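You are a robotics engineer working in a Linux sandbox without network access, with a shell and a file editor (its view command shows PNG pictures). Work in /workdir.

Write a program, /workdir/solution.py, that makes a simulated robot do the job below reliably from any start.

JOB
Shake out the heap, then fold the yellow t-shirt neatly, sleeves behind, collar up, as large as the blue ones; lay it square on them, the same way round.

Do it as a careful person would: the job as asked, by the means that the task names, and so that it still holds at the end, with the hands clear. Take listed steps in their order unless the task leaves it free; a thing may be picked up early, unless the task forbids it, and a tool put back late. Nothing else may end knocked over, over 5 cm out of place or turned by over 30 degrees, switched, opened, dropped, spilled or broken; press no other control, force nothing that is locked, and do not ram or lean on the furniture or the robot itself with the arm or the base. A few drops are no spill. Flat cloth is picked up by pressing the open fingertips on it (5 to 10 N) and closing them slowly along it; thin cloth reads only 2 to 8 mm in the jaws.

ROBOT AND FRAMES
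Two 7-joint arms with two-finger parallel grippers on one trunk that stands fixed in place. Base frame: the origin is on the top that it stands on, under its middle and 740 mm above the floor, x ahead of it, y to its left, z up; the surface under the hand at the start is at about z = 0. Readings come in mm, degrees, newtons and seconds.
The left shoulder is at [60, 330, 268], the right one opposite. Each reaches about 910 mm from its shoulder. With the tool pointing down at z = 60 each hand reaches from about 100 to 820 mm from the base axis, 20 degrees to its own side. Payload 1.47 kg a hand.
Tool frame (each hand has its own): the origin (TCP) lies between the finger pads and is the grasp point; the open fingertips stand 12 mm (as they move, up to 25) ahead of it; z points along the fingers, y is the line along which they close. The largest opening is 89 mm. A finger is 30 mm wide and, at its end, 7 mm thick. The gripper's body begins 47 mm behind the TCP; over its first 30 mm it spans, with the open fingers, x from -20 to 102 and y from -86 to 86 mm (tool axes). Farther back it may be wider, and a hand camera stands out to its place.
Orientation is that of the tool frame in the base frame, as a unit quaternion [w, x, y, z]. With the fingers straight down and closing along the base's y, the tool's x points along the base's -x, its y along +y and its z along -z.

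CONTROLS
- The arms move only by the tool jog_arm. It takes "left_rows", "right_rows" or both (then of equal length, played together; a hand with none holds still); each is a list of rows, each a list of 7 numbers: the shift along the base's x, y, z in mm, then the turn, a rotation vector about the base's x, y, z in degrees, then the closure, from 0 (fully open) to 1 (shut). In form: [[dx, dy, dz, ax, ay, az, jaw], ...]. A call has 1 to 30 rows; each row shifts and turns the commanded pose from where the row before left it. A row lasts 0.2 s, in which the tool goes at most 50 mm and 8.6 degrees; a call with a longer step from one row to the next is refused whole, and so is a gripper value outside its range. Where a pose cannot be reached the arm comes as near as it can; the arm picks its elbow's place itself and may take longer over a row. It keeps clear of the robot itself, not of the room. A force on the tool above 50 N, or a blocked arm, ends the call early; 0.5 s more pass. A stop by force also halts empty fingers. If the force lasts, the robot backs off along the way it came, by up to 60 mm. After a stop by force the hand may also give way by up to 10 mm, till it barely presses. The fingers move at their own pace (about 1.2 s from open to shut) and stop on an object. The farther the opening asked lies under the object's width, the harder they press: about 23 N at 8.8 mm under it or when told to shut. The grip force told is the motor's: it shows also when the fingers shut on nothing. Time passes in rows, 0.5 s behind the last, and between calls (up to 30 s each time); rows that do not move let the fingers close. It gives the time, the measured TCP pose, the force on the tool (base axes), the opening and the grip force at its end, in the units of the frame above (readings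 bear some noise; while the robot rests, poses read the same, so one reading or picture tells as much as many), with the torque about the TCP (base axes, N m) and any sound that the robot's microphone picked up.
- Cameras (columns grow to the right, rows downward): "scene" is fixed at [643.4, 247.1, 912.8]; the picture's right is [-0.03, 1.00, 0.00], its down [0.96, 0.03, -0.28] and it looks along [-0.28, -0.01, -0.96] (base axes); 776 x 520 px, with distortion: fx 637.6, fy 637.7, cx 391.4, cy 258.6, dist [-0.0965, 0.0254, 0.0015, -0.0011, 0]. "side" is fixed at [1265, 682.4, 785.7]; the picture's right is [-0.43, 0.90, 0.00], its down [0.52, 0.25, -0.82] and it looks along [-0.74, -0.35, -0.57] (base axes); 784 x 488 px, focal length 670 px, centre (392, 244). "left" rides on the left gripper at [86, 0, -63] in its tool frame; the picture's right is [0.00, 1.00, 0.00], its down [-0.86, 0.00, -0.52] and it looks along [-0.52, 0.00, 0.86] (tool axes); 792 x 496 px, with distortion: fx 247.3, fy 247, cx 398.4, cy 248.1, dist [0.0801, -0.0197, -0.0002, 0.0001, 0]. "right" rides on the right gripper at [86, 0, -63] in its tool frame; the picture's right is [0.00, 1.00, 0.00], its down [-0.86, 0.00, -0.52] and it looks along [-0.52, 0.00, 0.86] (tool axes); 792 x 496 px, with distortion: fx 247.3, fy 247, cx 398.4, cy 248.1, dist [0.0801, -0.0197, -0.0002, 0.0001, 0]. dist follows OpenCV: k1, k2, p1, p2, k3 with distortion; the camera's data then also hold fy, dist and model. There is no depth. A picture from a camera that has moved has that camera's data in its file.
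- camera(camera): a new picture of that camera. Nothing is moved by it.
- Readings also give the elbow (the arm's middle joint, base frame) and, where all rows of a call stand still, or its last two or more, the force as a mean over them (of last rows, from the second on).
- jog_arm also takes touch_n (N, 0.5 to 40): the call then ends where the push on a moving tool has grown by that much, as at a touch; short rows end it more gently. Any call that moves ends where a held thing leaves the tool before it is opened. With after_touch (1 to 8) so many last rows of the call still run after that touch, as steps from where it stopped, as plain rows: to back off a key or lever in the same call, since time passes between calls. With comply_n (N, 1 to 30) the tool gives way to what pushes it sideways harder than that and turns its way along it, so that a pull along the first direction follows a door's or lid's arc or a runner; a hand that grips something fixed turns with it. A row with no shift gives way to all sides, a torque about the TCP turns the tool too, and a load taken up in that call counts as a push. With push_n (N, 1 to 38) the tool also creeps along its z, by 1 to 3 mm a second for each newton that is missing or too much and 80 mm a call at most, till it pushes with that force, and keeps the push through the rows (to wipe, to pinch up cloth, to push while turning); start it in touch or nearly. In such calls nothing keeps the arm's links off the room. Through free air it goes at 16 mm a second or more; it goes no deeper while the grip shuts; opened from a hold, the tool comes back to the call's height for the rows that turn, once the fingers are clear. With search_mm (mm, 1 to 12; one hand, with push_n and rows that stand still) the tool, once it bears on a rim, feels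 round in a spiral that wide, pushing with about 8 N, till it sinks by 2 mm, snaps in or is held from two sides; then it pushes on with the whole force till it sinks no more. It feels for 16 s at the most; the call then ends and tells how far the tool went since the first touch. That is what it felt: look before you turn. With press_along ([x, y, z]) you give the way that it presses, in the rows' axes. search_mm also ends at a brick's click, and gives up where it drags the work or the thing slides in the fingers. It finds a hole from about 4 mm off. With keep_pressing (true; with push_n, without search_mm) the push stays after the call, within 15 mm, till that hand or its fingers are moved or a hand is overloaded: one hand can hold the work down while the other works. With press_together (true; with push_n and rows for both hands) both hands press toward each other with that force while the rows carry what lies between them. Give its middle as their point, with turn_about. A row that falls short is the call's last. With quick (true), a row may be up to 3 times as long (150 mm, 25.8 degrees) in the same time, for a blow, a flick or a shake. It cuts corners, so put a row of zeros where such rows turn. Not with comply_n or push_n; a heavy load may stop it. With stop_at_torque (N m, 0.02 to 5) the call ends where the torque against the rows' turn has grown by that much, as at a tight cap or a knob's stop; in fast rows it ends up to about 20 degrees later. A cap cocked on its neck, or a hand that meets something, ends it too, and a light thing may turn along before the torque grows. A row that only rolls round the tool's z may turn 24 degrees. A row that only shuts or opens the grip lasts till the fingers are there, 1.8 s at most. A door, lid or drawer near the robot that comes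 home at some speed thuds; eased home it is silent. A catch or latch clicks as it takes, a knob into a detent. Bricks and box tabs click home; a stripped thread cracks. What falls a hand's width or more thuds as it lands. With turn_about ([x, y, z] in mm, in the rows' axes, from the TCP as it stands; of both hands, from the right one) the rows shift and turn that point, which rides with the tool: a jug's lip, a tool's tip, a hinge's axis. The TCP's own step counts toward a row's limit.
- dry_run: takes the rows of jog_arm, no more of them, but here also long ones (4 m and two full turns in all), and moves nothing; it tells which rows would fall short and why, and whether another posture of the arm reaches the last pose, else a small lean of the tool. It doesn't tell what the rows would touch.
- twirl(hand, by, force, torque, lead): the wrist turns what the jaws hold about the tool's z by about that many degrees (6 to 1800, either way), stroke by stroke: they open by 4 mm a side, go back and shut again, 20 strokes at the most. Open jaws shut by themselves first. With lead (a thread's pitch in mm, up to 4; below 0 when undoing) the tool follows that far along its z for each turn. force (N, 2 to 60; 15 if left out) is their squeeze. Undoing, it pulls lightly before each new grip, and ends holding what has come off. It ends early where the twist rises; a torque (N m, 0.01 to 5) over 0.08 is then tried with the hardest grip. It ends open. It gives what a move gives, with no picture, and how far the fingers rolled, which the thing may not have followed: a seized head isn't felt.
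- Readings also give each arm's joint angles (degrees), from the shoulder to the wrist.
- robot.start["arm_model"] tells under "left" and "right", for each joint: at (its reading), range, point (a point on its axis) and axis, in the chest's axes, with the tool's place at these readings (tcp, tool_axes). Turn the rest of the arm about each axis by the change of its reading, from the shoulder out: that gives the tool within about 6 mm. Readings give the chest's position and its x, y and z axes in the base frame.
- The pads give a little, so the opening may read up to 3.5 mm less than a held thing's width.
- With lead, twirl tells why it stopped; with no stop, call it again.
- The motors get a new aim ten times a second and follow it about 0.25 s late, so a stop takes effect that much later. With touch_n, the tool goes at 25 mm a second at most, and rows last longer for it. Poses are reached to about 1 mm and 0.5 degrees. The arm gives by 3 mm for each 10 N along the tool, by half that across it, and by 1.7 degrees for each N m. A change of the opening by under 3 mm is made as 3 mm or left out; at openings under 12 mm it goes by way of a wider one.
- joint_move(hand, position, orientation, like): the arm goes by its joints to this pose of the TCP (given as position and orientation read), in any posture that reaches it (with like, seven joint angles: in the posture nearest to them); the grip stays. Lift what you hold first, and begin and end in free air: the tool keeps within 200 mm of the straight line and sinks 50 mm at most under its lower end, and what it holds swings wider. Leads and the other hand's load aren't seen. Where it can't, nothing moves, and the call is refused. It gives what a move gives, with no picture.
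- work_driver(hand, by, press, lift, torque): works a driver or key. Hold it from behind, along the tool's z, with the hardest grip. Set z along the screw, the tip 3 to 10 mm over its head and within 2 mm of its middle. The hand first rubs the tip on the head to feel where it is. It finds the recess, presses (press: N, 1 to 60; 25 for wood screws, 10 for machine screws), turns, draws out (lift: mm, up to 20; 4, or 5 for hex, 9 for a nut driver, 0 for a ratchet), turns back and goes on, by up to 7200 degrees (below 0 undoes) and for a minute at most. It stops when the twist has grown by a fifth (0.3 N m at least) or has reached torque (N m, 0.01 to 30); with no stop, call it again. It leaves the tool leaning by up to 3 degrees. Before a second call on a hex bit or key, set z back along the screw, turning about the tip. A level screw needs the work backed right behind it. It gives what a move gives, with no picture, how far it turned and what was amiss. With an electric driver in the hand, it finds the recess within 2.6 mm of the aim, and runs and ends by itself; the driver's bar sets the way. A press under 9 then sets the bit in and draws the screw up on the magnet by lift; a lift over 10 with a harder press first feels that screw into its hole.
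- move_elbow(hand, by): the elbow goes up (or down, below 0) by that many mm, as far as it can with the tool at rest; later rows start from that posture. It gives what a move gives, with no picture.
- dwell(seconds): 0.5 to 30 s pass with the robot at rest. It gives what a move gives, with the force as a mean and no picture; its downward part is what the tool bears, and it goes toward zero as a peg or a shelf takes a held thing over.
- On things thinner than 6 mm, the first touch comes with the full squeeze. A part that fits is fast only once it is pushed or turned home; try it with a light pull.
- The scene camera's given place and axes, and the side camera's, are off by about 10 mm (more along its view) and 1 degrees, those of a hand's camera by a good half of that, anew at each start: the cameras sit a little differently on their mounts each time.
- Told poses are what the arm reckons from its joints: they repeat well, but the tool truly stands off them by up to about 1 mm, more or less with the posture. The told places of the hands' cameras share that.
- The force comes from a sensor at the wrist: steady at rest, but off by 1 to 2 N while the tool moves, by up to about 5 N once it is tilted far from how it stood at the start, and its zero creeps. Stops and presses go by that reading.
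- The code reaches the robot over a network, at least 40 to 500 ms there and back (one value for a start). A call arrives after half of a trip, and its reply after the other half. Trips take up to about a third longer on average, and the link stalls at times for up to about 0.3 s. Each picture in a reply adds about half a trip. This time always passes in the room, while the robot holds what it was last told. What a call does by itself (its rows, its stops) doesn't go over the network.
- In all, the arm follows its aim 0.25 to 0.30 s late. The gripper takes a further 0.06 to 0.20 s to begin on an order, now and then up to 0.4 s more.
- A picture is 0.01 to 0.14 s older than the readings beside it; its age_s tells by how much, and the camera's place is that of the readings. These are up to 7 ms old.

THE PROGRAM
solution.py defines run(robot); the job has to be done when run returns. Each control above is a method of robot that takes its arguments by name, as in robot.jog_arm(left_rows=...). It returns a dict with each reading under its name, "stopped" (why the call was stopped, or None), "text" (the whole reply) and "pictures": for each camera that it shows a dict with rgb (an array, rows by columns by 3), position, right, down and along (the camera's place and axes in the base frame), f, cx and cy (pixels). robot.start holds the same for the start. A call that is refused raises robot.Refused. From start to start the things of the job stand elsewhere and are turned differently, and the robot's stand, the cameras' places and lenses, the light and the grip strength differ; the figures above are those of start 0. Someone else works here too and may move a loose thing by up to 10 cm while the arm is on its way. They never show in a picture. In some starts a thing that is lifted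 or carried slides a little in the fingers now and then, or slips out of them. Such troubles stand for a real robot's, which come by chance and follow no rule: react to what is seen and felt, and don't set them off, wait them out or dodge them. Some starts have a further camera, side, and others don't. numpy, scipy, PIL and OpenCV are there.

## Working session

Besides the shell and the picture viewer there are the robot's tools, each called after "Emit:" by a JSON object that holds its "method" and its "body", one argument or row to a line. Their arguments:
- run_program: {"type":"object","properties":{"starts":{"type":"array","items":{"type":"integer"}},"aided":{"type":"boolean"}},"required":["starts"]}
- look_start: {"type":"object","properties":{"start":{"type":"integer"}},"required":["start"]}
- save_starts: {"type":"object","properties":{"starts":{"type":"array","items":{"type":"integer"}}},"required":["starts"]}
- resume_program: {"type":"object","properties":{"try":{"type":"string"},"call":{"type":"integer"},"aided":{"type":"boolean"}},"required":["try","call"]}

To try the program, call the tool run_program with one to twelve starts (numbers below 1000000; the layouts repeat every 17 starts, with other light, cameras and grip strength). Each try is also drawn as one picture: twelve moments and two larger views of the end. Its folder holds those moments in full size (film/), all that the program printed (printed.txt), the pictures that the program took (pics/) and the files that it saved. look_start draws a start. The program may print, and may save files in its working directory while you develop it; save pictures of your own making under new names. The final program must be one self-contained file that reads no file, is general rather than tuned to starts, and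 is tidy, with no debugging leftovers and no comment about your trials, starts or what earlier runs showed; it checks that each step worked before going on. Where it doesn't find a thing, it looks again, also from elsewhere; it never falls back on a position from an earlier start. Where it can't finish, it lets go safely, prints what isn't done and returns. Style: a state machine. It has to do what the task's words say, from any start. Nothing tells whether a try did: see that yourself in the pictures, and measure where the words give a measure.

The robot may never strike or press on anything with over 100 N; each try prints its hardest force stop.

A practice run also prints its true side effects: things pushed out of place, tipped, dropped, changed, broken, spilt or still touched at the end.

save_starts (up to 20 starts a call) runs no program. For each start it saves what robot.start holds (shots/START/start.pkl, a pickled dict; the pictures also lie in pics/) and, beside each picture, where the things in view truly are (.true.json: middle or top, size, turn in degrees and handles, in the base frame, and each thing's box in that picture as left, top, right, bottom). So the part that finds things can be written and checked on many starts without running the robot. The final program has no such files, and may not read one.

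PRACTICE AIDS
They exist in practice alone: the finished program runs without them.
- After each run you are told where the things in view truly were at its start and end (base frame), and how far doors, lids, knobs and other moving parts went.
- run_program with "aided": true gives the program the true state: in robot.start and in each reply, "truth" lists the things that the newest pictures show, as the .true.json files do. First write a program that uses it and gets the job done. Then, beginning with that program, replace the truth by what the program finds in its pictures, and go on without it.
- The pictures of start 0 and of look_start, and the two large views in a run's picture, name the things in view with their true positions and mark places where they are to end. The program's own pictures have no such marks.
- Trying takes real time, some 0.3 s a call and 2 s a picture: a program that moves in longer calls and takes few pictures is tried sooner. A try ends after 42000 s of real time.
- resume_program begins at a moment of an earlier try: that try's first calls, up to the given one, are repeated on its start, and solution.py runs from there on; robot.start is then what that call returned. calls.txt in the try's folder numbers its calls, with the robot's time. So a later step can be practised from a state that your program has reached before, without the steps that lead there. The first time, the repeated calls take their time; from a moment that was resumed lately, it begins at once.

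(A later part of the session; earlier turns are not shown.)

View /tmp/m.jpg

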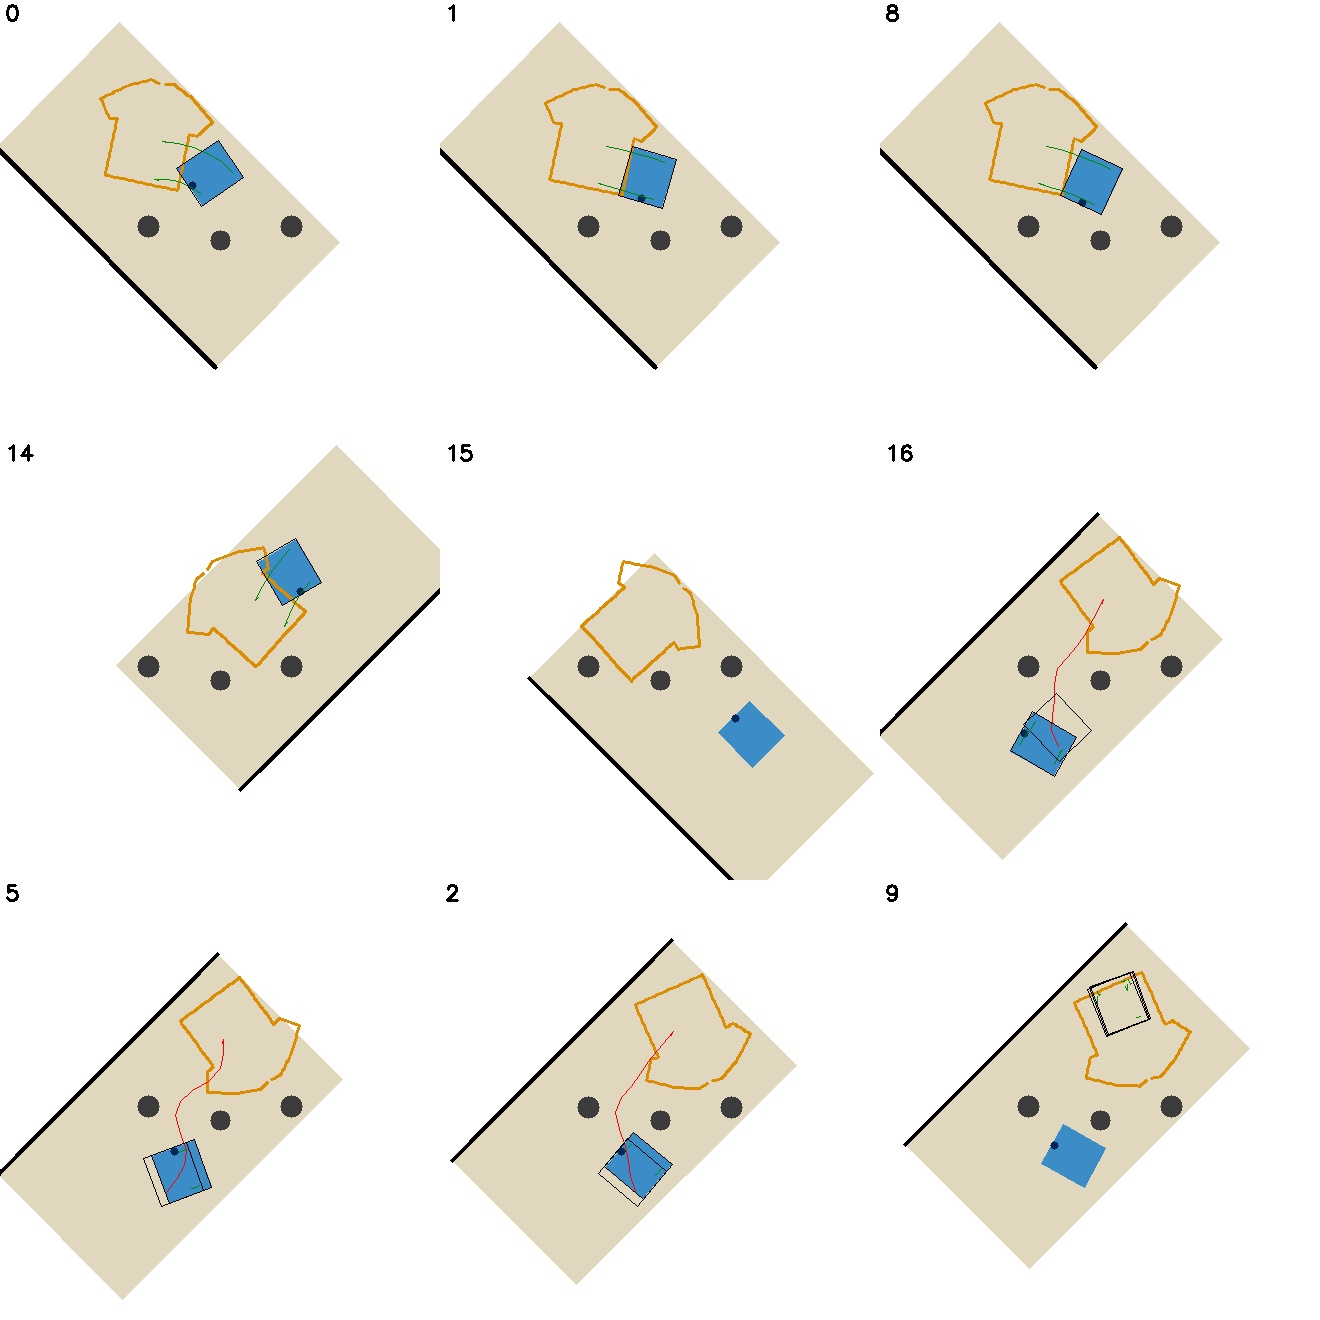

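```bash
cd /workdir; cat > dev/why.py <<'EOF'
from spots import *
def why(h,c,others):
    arm=h.body.arms[c.hand]; q=c.postures; cen=arm.spheres(q); room=h.room.gaps(cen)[:,4:]
    own=sphere_gaps(cen[:,WRIST:],RADII[WRIST:],cen[:,:SHOULDER+1],RADII[:SHOULDER+1])+5; ot=sphere_gaps(cen,RADII,others,RADII)
    sp=np.degrees(np.minimum(q-arm.limits[:,0],arm.limits[:,1]-q))
    print(' ',c.hand,'strain %.1f'%c.strain)
    for k in range(len(q)):
        m=norm(arm.pose(q[k:k+1])[0][0]-c.positions[k]); s=[f'{n} {v.min():.0f}@{v.argmin()+o}' for n,v,o,l in(('room',room[k],4,18),('own',own[k],WRIST,18),('other',ot[k],0,18),('joint',sp[k],1,4)) if v.min()<l]+[f'miss {m:.0f}']*int(m>5)
        if s: print('     ',k,c.positions[k].round(),*s)
def spy(h):
    old=h.planner.shape
    def shape(hand,keys,others,**k):
        c=old(hand,keys,others,**k)
        if not c.ok: why(h,c,others)
        return c
    h.planner.shape=shape
if __name__=='__main__':
    k,h,C,S,size=setup(5); spy(h); f=Frame([555,46,0],216.); held,tg=half_fold(f,234)
    ways=h.hands_for([(Grip(a,f.up,FOLD_OPENING),b) for a,b in zip(held,tg)]); print([w[0] for w in ways]); print(info(h.plan_any([ways[0][1]],fold_keys)))
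    k,h,C,S,size=setup(9); spy(h); f=Frame([610,-37,0],204.); shirt=Box(f.at([0,117]),f.angle+180,size)
    for c,goal,options in C.moves(shirt)[:2]: print(c,[list(o) for o in options]); print(info(h.plan_any(options,lambda *a:draw_keys(h.room,*a))))
EOF
cd dev; python why.py 2>&1 | cut -c1-110 | head -90
```

```text
[np.float64(2.4923331566254103), np.float64(28.096901614471136)]
  left strain 27.0
      7 [471.  79.  27.] room 13@19
      8 [507. 105.  30.] room -7@19
  left strain 21.4
      0 [ 154. -151.  116.] other -4@25
      1 [ 154. -151.   11.] room 15@19
      5 [380.  13. 150.] other 15@25
      6 [434.  52.  91.] other 9@25
      8 [507. 105.  30.] room -2@19 other 4@25
  left strain 138.2
      0 [ 154. -151.  116.] other 16@21
      5 [380.  13. 150.] joint 3@7
      6 [434.  52.  91.] joint 0@7
      7 [471.  79.  27.] room 1@19 joint 0@7
      8 [507. 105.  30.] room -21@17 joint 0@7
      9 [507. 105. 132.] joint 0@7
  left strain 125.2
      0 [ 154. -151.  116.] other -30@26
      1 [ 154. -151.   11.] other -11@26
      2 [ 204. -115.   79.] other -22@26
      3 [258. -76. 143.] other -14@26
      4 [319. -32. 169.] other -0@26
      5 [380.  13. 150.] other -16@26 joint 3@7
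      6 [434.  52.  91.] other -12@26 joint 0@7
      7 [471.  79.  27.] room -13@13 other 3@26 joint 0@7
      8 [507. 105.  30.] room -43@13 other -4@26 joint 0@7
      9 [507. 105. 132.] other -10@26
None
36.214726431172515 [['left', 'right'], ['left', 'right']]
  left strain 19.0
      0 [554.  21. 121.] other -3@26
      1 [554.  21.  16.] other 13@26
      2 [562.   2.  30.] other 2@26
      4 [416.  92.  30.] other 12@26
      6 [258. 160.  30.] other 2@26
      7 [176. 186.  30.] other 10@26
      9 [  7. 218.  56.] own 12@25 other 14@26 joint 4@4
      10 [-78. 226.  71.] other 8@26
      11 [-164.  227.   71.] own 10@17 other 17@26
      12 [-164.  227.   62.] other 5@26
      13 [-188.  240.   74.] other 18@26
      14 [-188.  240.  167.] other 16@26
  right strain 54.1
      5 [195.  23.  30.] room 7@25
      6 [123.  45.  30.] room -18@25 other 6@19
      7 [49. 61. 52.] room -24@25
      8 [-25.  71.  71.] room -22@18 other 4@17
      9 [-100.   77.   71.] room -16@15 other -16@17
      10 [-176.   77.   71.] room -21@15 other -2@17
      11 [-251.   71.   71.] room -26@13 other -20@17
      12 [-251.   71.   62.] room -13@13
      13 [-274.   84.   74.] room -23@13 other -23@17
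      14 [-274.   84.  167.] room 14@15 other 15@17
  right strain 67.2
      0 [391. -51. 121.] joint 0@7
      4 [265.  -3.  30.] joint 1@7
      6 [123.  45.  30.] room -30@25
      7 [49. 61. 52.] room -32@25
      8 [-25.  71.  71.] room -20@24
      9 [-100.   77.   71.] room -21@24
      10 [-176.   77.   71.] room -14@17
  left strain 30.1
      0 [554.  21. 121.] other -2@21
      1 [554.  21.  16.] other -9@25
      2 [562.   2.  30.] other -0@25
      3 [491.  49.  30.] other -3@21
      4 [416.  92.  30.] other -2@25
      5 [338. 129.  30.] other -2@21
      6 [258. 160.  30.] other 5@21
      7 [176. 186.  30.] other 3@21
      8 [ 92. 205.  34.] other -4@21
      9 [  7. 218.  56.] other 4@21
      10 [-78. 226.  71.] other -3@21
      11 [-164.  227.   71.] other 1@25
      12 [-164.  227.   62.] other -1@25
      13 [-188.  240.   74.] other 2@25
      14 [-188.  240.  167.] other 6@21
  right strain 70.4
      1 [391. -51.  16.] other 17@26
      5 [195.  23.  30.] other 14@26
      6 [123.  45.  30.] room -28@25
      7 [49. 61. 52.] room -34@25 other -17@19
      8 [-25.  71.  71.] room -29@19
      9 [-100.   77.   71.] room -36@18 other 1@19
      10 [-176.   77.   71.] room -32@17
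      11 [-251.   71.   71.] room -2@16 other -6@19
      14 [-274.   84.  167.] room 10@16
  right strain 33.6
      0 [391. -51. 121.] other -16@26
```

```bash
cd /workdir; cat > /tmp/e3.py <<'EOF'
import sys; sys.path.insert(0,'/workdir/dev')
from ed import edit
edit('src/e_moves.py',
('''    def bones(self, points):''','''    def path_cost(self, paths):
        """The worst cost along paths (..., stages, 3); the arm cannot sweep through the pole."""
        away = paths - self.base
        beside, beyond = away @ np.cross(UP, -self.base) > 0, away @ unit(-self.base) > norm(self.base) - 40
        swept = (beside[..., 1:] != beside[..., :-1]) & (beyond[..., 1:] | beyond[..., :-1])
        return self.cost(paths).max(-1) + 40 * swept.any(-1)

    def bones(self, points):'''),
('''        """How hard it is for the two hands to be at these points at once, without the arms meeting."""
        cost = self.reach["left"].cost(left) + self.reach["right"].cost(right)
        near = cost < 40
        gap = sphere_gaps(self.reach["left"].bones(left[near]), 0, self.reach["right"].bones(right[near]), 0).min(1)
        cost[near] += (np.maximum(175 - gap, 0) / 20) ** 2
        return cost
''','''        """How hard it is for the two hands to go along these paths (..., stages, 3) without the arms meeting."""
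        cost = np.array(self.reach["left"].path_cost(left) + self.reach["right"].path_cost(right))
        near = cost < 40
        left, right = self.reach["left"].bones(left[near]), self.reach["right"].bones(right[near])
        cost[near] += (np.maximum(175 - sphere_gaps(left, 0, right, 0).min((1, 2)), 0) / 20) ** 2
        return cost
'''),
("lean = np.radians(easy_lean(away))[:, None]","lean = np.radians(easy_lean(away))[..., None]"),
("norm(span) ** 2 / 4, 0))[:, None]","norm(span) ** 2 / 4, 0))[..., None]"),
("unit(span)[:, 2:])","unit(span)[..., 2:])"),
("points + 170 * back, points + 70 * back], 1)","points + 170 * back, points + 70 * back], -2)"),
('''        places = np.array([grip.middle for grip, _ in jobs])
        if len(jobs) == 1:
            ways = [(self.reach[hand].cost(places)[0], {hand: jobs[0]}) for hand in HANDS]''',
'''        places = np.array([[grip.middle] for grip, _ in jobs])
        if len(jobs) == 1:
            ways = [(self.reach[hand].path_cost(places[0]), {hand: jobs[0]}) for hand in HANDS]'''),
('''        self.costs[near] = costs
''','''        self.costs[near] = np.minimum(costs + (np.maximum(240 - norm(away[:, :2]), 0) / 55) ** 2, 40)
'''))
edit('src/f_plans.py',
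("Key(place, yaw, 6 + forced + 0.15 * place[2], 25 + forced, 15,","Key(place, yaw, 6 + lean + forced + 0.15 * place[2], 28 + forced, 15,"),
("np.array([handler.pair_cost(a, b).max(-1), handler.pair_cost(b, a).max(-1)])","np.array([handler.pair_cost(a, b), handler.pair_cost(b, a)])"),
("np.minimum(self.handler.pair_cost(a, b).max(1), self.handler.pair_cost(b, a).max(1))","np.minimum(self.handler.pair_cost(a, b), self.handler.pair_cost(b, a))"),
("self.handler.pair_cost(places[:, k], places[:, 1 - k])","self.handler.pair_cost(places[:, [k]], places[:, [1 - k]])"),
('''handler.pair_cost(paths["left"], paths["right"]).max(1)''','''handler.pair_cost(paths["left"], paths["right"])'''),
("handler.reach[hands[0]].cost(paths[hands[0]]).max(1)","handler.reach[hands[0]].path_cost(paths[hands[0]])"),
('''        costs = self.drag_costs(near, pile, 30).min(0) + self.hardship(near)
''','''        costs = np.minimum(self.drag_costs(near, pile, 30).min(0) + self.hardship(near), 18 + (self.misfit(near) / 4) ** 2)
'''))
EOF
python /tmp/e3.py; time python dev/spots.py 11 14 15 16 5 9 3 12 6
```

```text
11 [7.1 2.6 0.7] {1: (44, [624.0, 129.0], 120, 426), -1: (7, [263.0, 362.0], 348, 500)}
   fold 4 {'l': (0.0, 0), 'r': (4.5, 2)} 4s   fold 6 {'l': (0.0, 0), 'r': (0.0, 46)} 1s   fold 4 {'l': (0.3, 24), 'r': (0.0, 42)} 1s
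   move 0 18.6 {'l': (0.6, 8), 'r': (0.0, 8)} misfit 3 2s
14 [6.  3.  0.7] {1: (29, [209.0, -301.0], 60, 426), -1: (11, [187.0, -279.0], 48, 500)}
   fold 5 {'l': (0.2, 11), 'r': (1.7, 8)} 1s   fold 4 {'l': (0.0, 0), 'r': (0.1, 22)} 2s   fold 11 {'l': (3.2, 23), 'r': (2.2, 17)} 4s
   move 0 22.0 {'r': (0.4, 0)} misfit 100 1s   move 0 9.3 {'l': (0.0, 29), 'r': (0.0, 24)} misfit 0 1s
15 [5.7 0.3 0.7] {1: (26, [313.0, 225.0], 252, 500), -1: (12, [122.0, 246.0], 312, 500)}
   fold 14 {'l': (5.0, 6), 'r': (7.8, 4)} 2s   fold 6 {'l': (0.2, 17), 'r': (0.0, 3)} 2s   fold 8 {'l': (4.6, 30), 'r': (1.0, 18)} 3s
   move 3 60.0 None misfit 0 20s
16 [6.4 1.1 0.7] {1: (4, [555.0, 46.0], 216, 500), -1: (13, [301.0, 173.0], 276, 500)}
   fold 3 {'l': (0.0, 0), 'r': (0.0, 14)} 2s   fold 0 {'l': (0.0, 5), 'r': (0.0, 2)} 1s   fold 3 {'l': (0.4, 18), 'r': (0.4, 26)} 2s
   move 0 32.0 {'l': (2.2, 8)} misfit 128 2s   move 0 13.1 {'l': (0.0, 4), 'r': (0.1, 10)} misfit 0 2s
5 [6.3 1.1 0.8] {1: (4, [555.0, 46.0], 216, 500), -1: (17, [301.0, 173.0], 276, 500)}
   fold 3 {'l': (0.0, 0), 'r': (0.0, 14)} 2s   fold 0 {'l': (0.0, 5), 'r': (0.0, 2)} 1s   fold 3 {'l': (0.5, 18), 'r': (0.4, 26)} 3s
   move 0 35.1 {'l': (3.2, 10)} misfit 40 2s   move 0 11.4 {'l': (0.4, 5), 'r': (0.0, 15)} misfit 0 2s
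9 [6.9 0.3 0.8] {1: (4, [589.0, 26.0], 216, 500), -1: (15, [207.0, -16.0], 324, 426)}
   fold 1 {'l': (0.0, 1), 'r': (0.0, 0)} 1s   fold 0 {'l': (0.0, 18), 'r': (0.0, 1)} 1s   fold 3 {'l': (0.2, 20), 'r': (0.0, 21)} 3s
   move 0 45.4 {'l': (3.1, 13)} misfit 0 2s
3 [6.2 1.1 0.7] {1: (4, [555.0, 46.0], 216, 500), -1: (13, [301.0, 173.0], 276, 500)}
   fold 3 {'l': (0.0, 0), 'r': (0.0, 14)} 2s   fold 0 {'l': (0.0, 5), 'r': (0.0, 2)} 1s   fold 3 {'l': (0.4, 18), 'r': (0.4, 26)} 2s
   move 0 33.9 {'l': (4.8, 4)} misfit 100 2s   move 0 15.1 {'l': (0.9, 1), 'r': (0.0, 18)} misfit 1 2s
12 [6.6 1.  0.8] {1: (4, [555.0, 46.0], 216, 500), -1: (17, [301.0, 173.0], 276, 500)}
   fold 3 {'l': (0.0, 0), 'r': (0.0, 14)} 2s   fold 0 {'l': (0.0, 5), 'r': (0.0, 2)} 1s   fold 3 {'l': (0.4, 18), 'r': (0.4, 26)} 3s
   move 0 37.9 {'l': (8.6, 1)} misfit 108 2s   move 0 14.0 {'l': (0.1, 5), 'r': (0.3, 12)} misfit 0 2s
6 [6.5 0.4 0.8] {1: (3, [578.0, 23.0], 216, 500), -1: (15, [344.0, 129.0], 276, 500)}
   fold 2 {'l': (0.0, 0), 'r': (0.0, 0)} 1s   fold 0 {'l': (0.0, 13), 'r': (0.0, 2)} 1s   fold 3 {'l': (0.5, 16), 'r': (0.2, 21)} 3s
   move 0 46.6 {'l': (4.7, 8)} misfit 68 2s   move 0 17.8 {'l': (0.5, 1), 'r': (0.0, 24)} misfit 1 2s
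real	2m54.939s
user	2m48.871s
sys	0m4.179s
```

View /tmp/m.jpg

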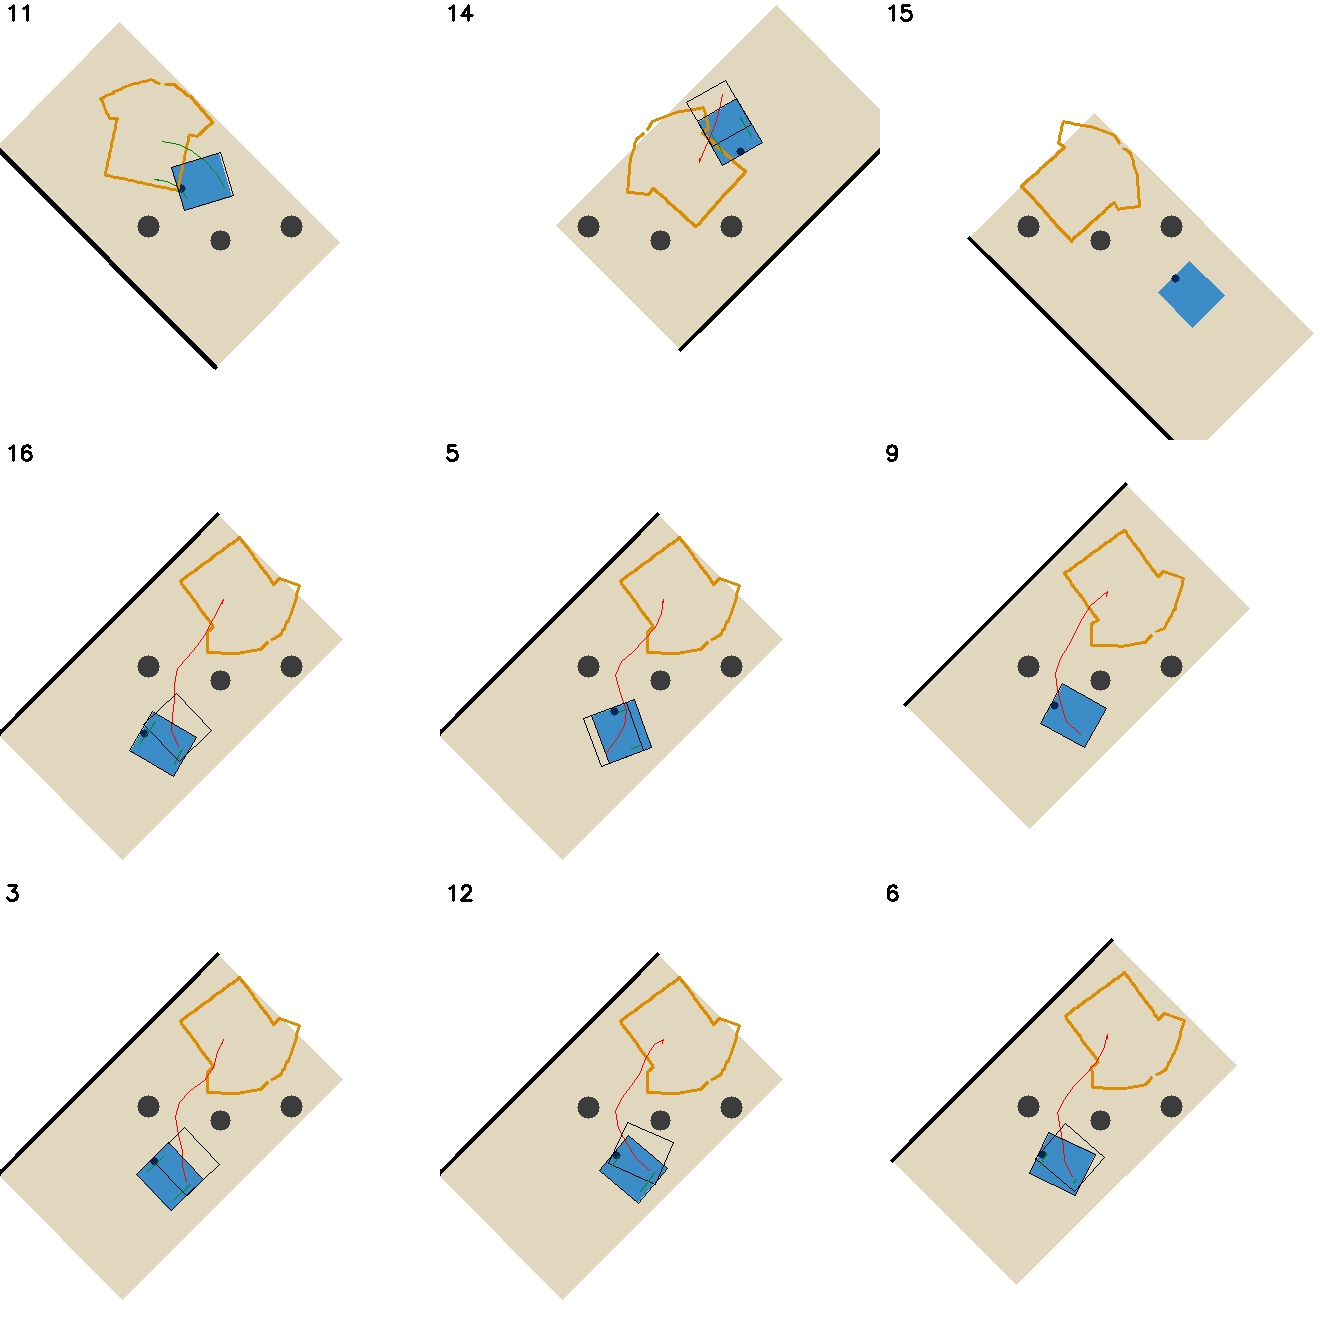

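```bash
cd /workdir; ls; wc -l src/* dev/*; ps aux | grep -c "gen.py"; ls data | wc -l; du -sh data; cat src/a_geom.py
```

```text
data
dev
pics
runs
shots
solution.py
src
start0
    160 src/a_geom.py
    306 src/b_arm.py
    109 src/c_body.py
    291 src/d_sight.py
    338 src/e_moves.py
    317 src/f_plans.py
      0 dev/__pycache__
     70 dev/acts.py
     34 dev/aid.py
     21 dev/charts.py
    416 dev/cloth.py
    121 dev/core.py
    118 dev/draw.py
      5 dev/ed.py
     87 dev/exp005.py
     20 dev/fold1.py
     52 dev/foldtest.py
     60 dev/gaptest.py
     61 dev/gen.py
    189 dev/jit.py
     14 dev/lib.py
     48 dev/mock0.py
     12 dev/mont.py
     74 dev/net.py
     25 dev/ov.py
     24 dev/piles.py
     41 dev/spots.py
     30 dev/stat1.py
     56 dev/table.py
     27 dev/top.py
     21 dev/why.py
   3147 total
3
3
23M	data
import itertools
from enum import Enum

import cv2
import numpy as np
from scipy import ndimage as ndi
from scipy.optimize import least_squares
from scipy.spatial.transform import Rotation

HANDS = ("left", "right")
UP = np.array([0.0, 0.0, 1.0])
CORNERS = np.array([(-1, -1), (1, -1), (1, 1), (-1, 1)])


class Trouble(Exception):
    """A step did not work; the state machine looks again and goes on from what it sees."""


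class NoWay(Trouble):
    """The arms cannot do a step where the shirt lies."""


# ---------------------------------------------------------------- geometry

def other(hand):
    return "left" if hand == "right" else "right"


def norm(v):
    return np.linalg.norm(v, axis=-1)


def unit(v):
    v = np.asarray(v, float)
    return v / np.maximum(norm(v), 1e-9)[..., None]


def heading(degrees):
    """The level unit vector at this angle from the base's x."""
    a = np.radians(degrees)
    return np.stack([np.cos(a), np.sin(a), 0 * a], -1)


def bearing(v):
    return np.degrees(np.arctan2(v[..., 1], v[..., 0]))


def wrap(degrees):
    return (degrees + 180) % 360 - 180


def at_height(p, z):
    return np.array([p[0], p[1], z], float)


def spin(rotvec):
    """Rotation matrices of rotation vectors (radians)."""
    rotvec = np.asarray(rotvec, float)
    return Rotation.from_rotvec(rotvec.reshape(-1, 3)).as_matrix().reshape(rotvec.shape + (3,))


def turn_between(a, b):
    """The rotation vectors that take frames a to frames b."""
    m = b @ np.swapaxes(a, -1, -2)
    return Rotation.from_matrix(m.reshape(-1, 3, 3)).as_rotvec().reshape(m.shape[:-1])


def tool_down(yaw, lean=0.0, toward=0.0):
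    """Fingers down with the tool's x at this yaw, then leant so that they point toward a bearing."""
    x = heading(yaw)
    frame = np.stack([x, np.cross(-UP, x), 0 * x - UP], -1)
    return spin(np.radians(lean)[..., None] * np.cross(-UP, heading(toward))) @ frame


def segment_distance(p, a, b):
    a, b = np.asarray(a, float), np.asarray(b, float)
    t = np.clip((p - a) @ (b - a) / max((b - a) @ (b - a), 1e-9), 0, 1)
    return norm(p - a - t[..., None] * (b - a))


class Frame:
    """Level axes of a shirt: up points to its collar, side to the right of that. May stand for many at once."""

    def __init__(self, origin, angle):
        self.origin, self.angle = np.asarray(origin, float) * [1, 1, 0], angle
        self.up, self.side = heading(angle), heading(angle - 90)

    def __getitem__(self, index):
        return Frame(self.origin[index], self.angle[index])

    def at(self, local):
        """The places of points given as (side, up)."""
        local = np.asarray(local, float)
        origin = self.origin if local.ndim == 1 else self.origin[..., None, :]
        return origin + local @ np.stack([self.side, self.up], -2)

    def local(self, points):
        offset = points - self.origin
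        return np.stack([(offset * self.side).sum(-1), (offset * self.up).sum(-1)], -1)


class Box(Frame):
    """A folded shirt or a pile of them, with its origin in the middle; the size is width and length."""

    def __init__(self, origin, angle, size, height=0.0):
        super().__init__(origin, angle)
        self.size, self.height = np.array(size, float), height

    def __getitem__(self, index):
        return Box(self.origin[index], self.angle[index], self.size, self.height)

    def facing(self, angle):
        """The same rectangle, with that one of its four edges up which is nearest to the angle."""
        quarters = round(wrap(angle - self.angle) / 90)
        return Box(self.origin, self.angle + 90 * quarters, np.roll(self.size, quarters), self.height)

    def toward(self, goal, share):
        """Where it is after a share of the arc to the goal, turning evenly about one point."""
        turn, chord = wrap(goal.angle - self.angle), goal.origin - self.origin
        length = norm(chord) * share * np.sinc(share * turn / 360) / np.sinc(turn / 360)
        shift = length[..., None] * heading(bearing(chord) + (share - 1) * turn / 2)
        return Box(self.origin + shift, self.angle + share * turn, self.size)

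    def outside(self, points):
        beyond = np.abs(self.local(points)) - self.size / 2
        return norm(np.maximum(beyond, 0)) + np.minimum(beyond.max(-1), 0)

    def corners(self, margin=0.0):
        return self.at(CORNERS * (self.size / 2 + margin))


class View:
    """A picture with its camera's data."""

    def __init__(self, picture):
        self.rgb = picture["rgb"]
        self.position = np.array(picture["position"], float)
        self.axes = np.array([picture["right"], picture["down"], picture["along"]], float)
        self.lens = np.array([[picture["f"], 0, picture["cx"]],
                              [0, picture.get("fy", picture["f"]), picture["cy"]], [0, 0, 1.0]])
        self.dist = np.array(picture.get("dist", np.zeros(5)), float)

    def pixels(self, local):
        """Pixels of points given in the camera's axes; far outside the picture where not in view."""
        z = np.maximum(local[..., 2], 1e-3)
        x, y = local[..., 0] / z, local[..., 1] / z
        r2 = np.minimum(x * x + y * y, 100)
        (fx, _, cx), (_, fy, cy) = self.lens[:2]
        k1, k2, p1, p2, k3 = self.dist
        gain = 1 + r2 * (k1 + r2 * (k2 + r2 * k3))
        u = fx * (x * gain + 2 * p1 * x * y + p2 * (r2 + 2 * x * x)) + cx
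        v = fy * (y * gain + p1 * (r2 + 2 * y * y) + 2 * p2 * x * y) + cy
        ahead = (local[..., 2] > 1) & (r2 < 1.1 * (cx * cx + cy * cy) / fx ** 2 + 0.1)
        return np.where(ahead[..., None], np.stack([u, v], -1), -999).astype(np.float32)

    def project(self, points):
        return self.pixels((points - self.position) @ self.axes.T)

    def holds(self, pixels):
        return ((pixels > 2) & (pixels < np.array(self.rgb.shape[1::-1]) - 3)).all(-1)wc: dev/__pycache__: Is a directory
```

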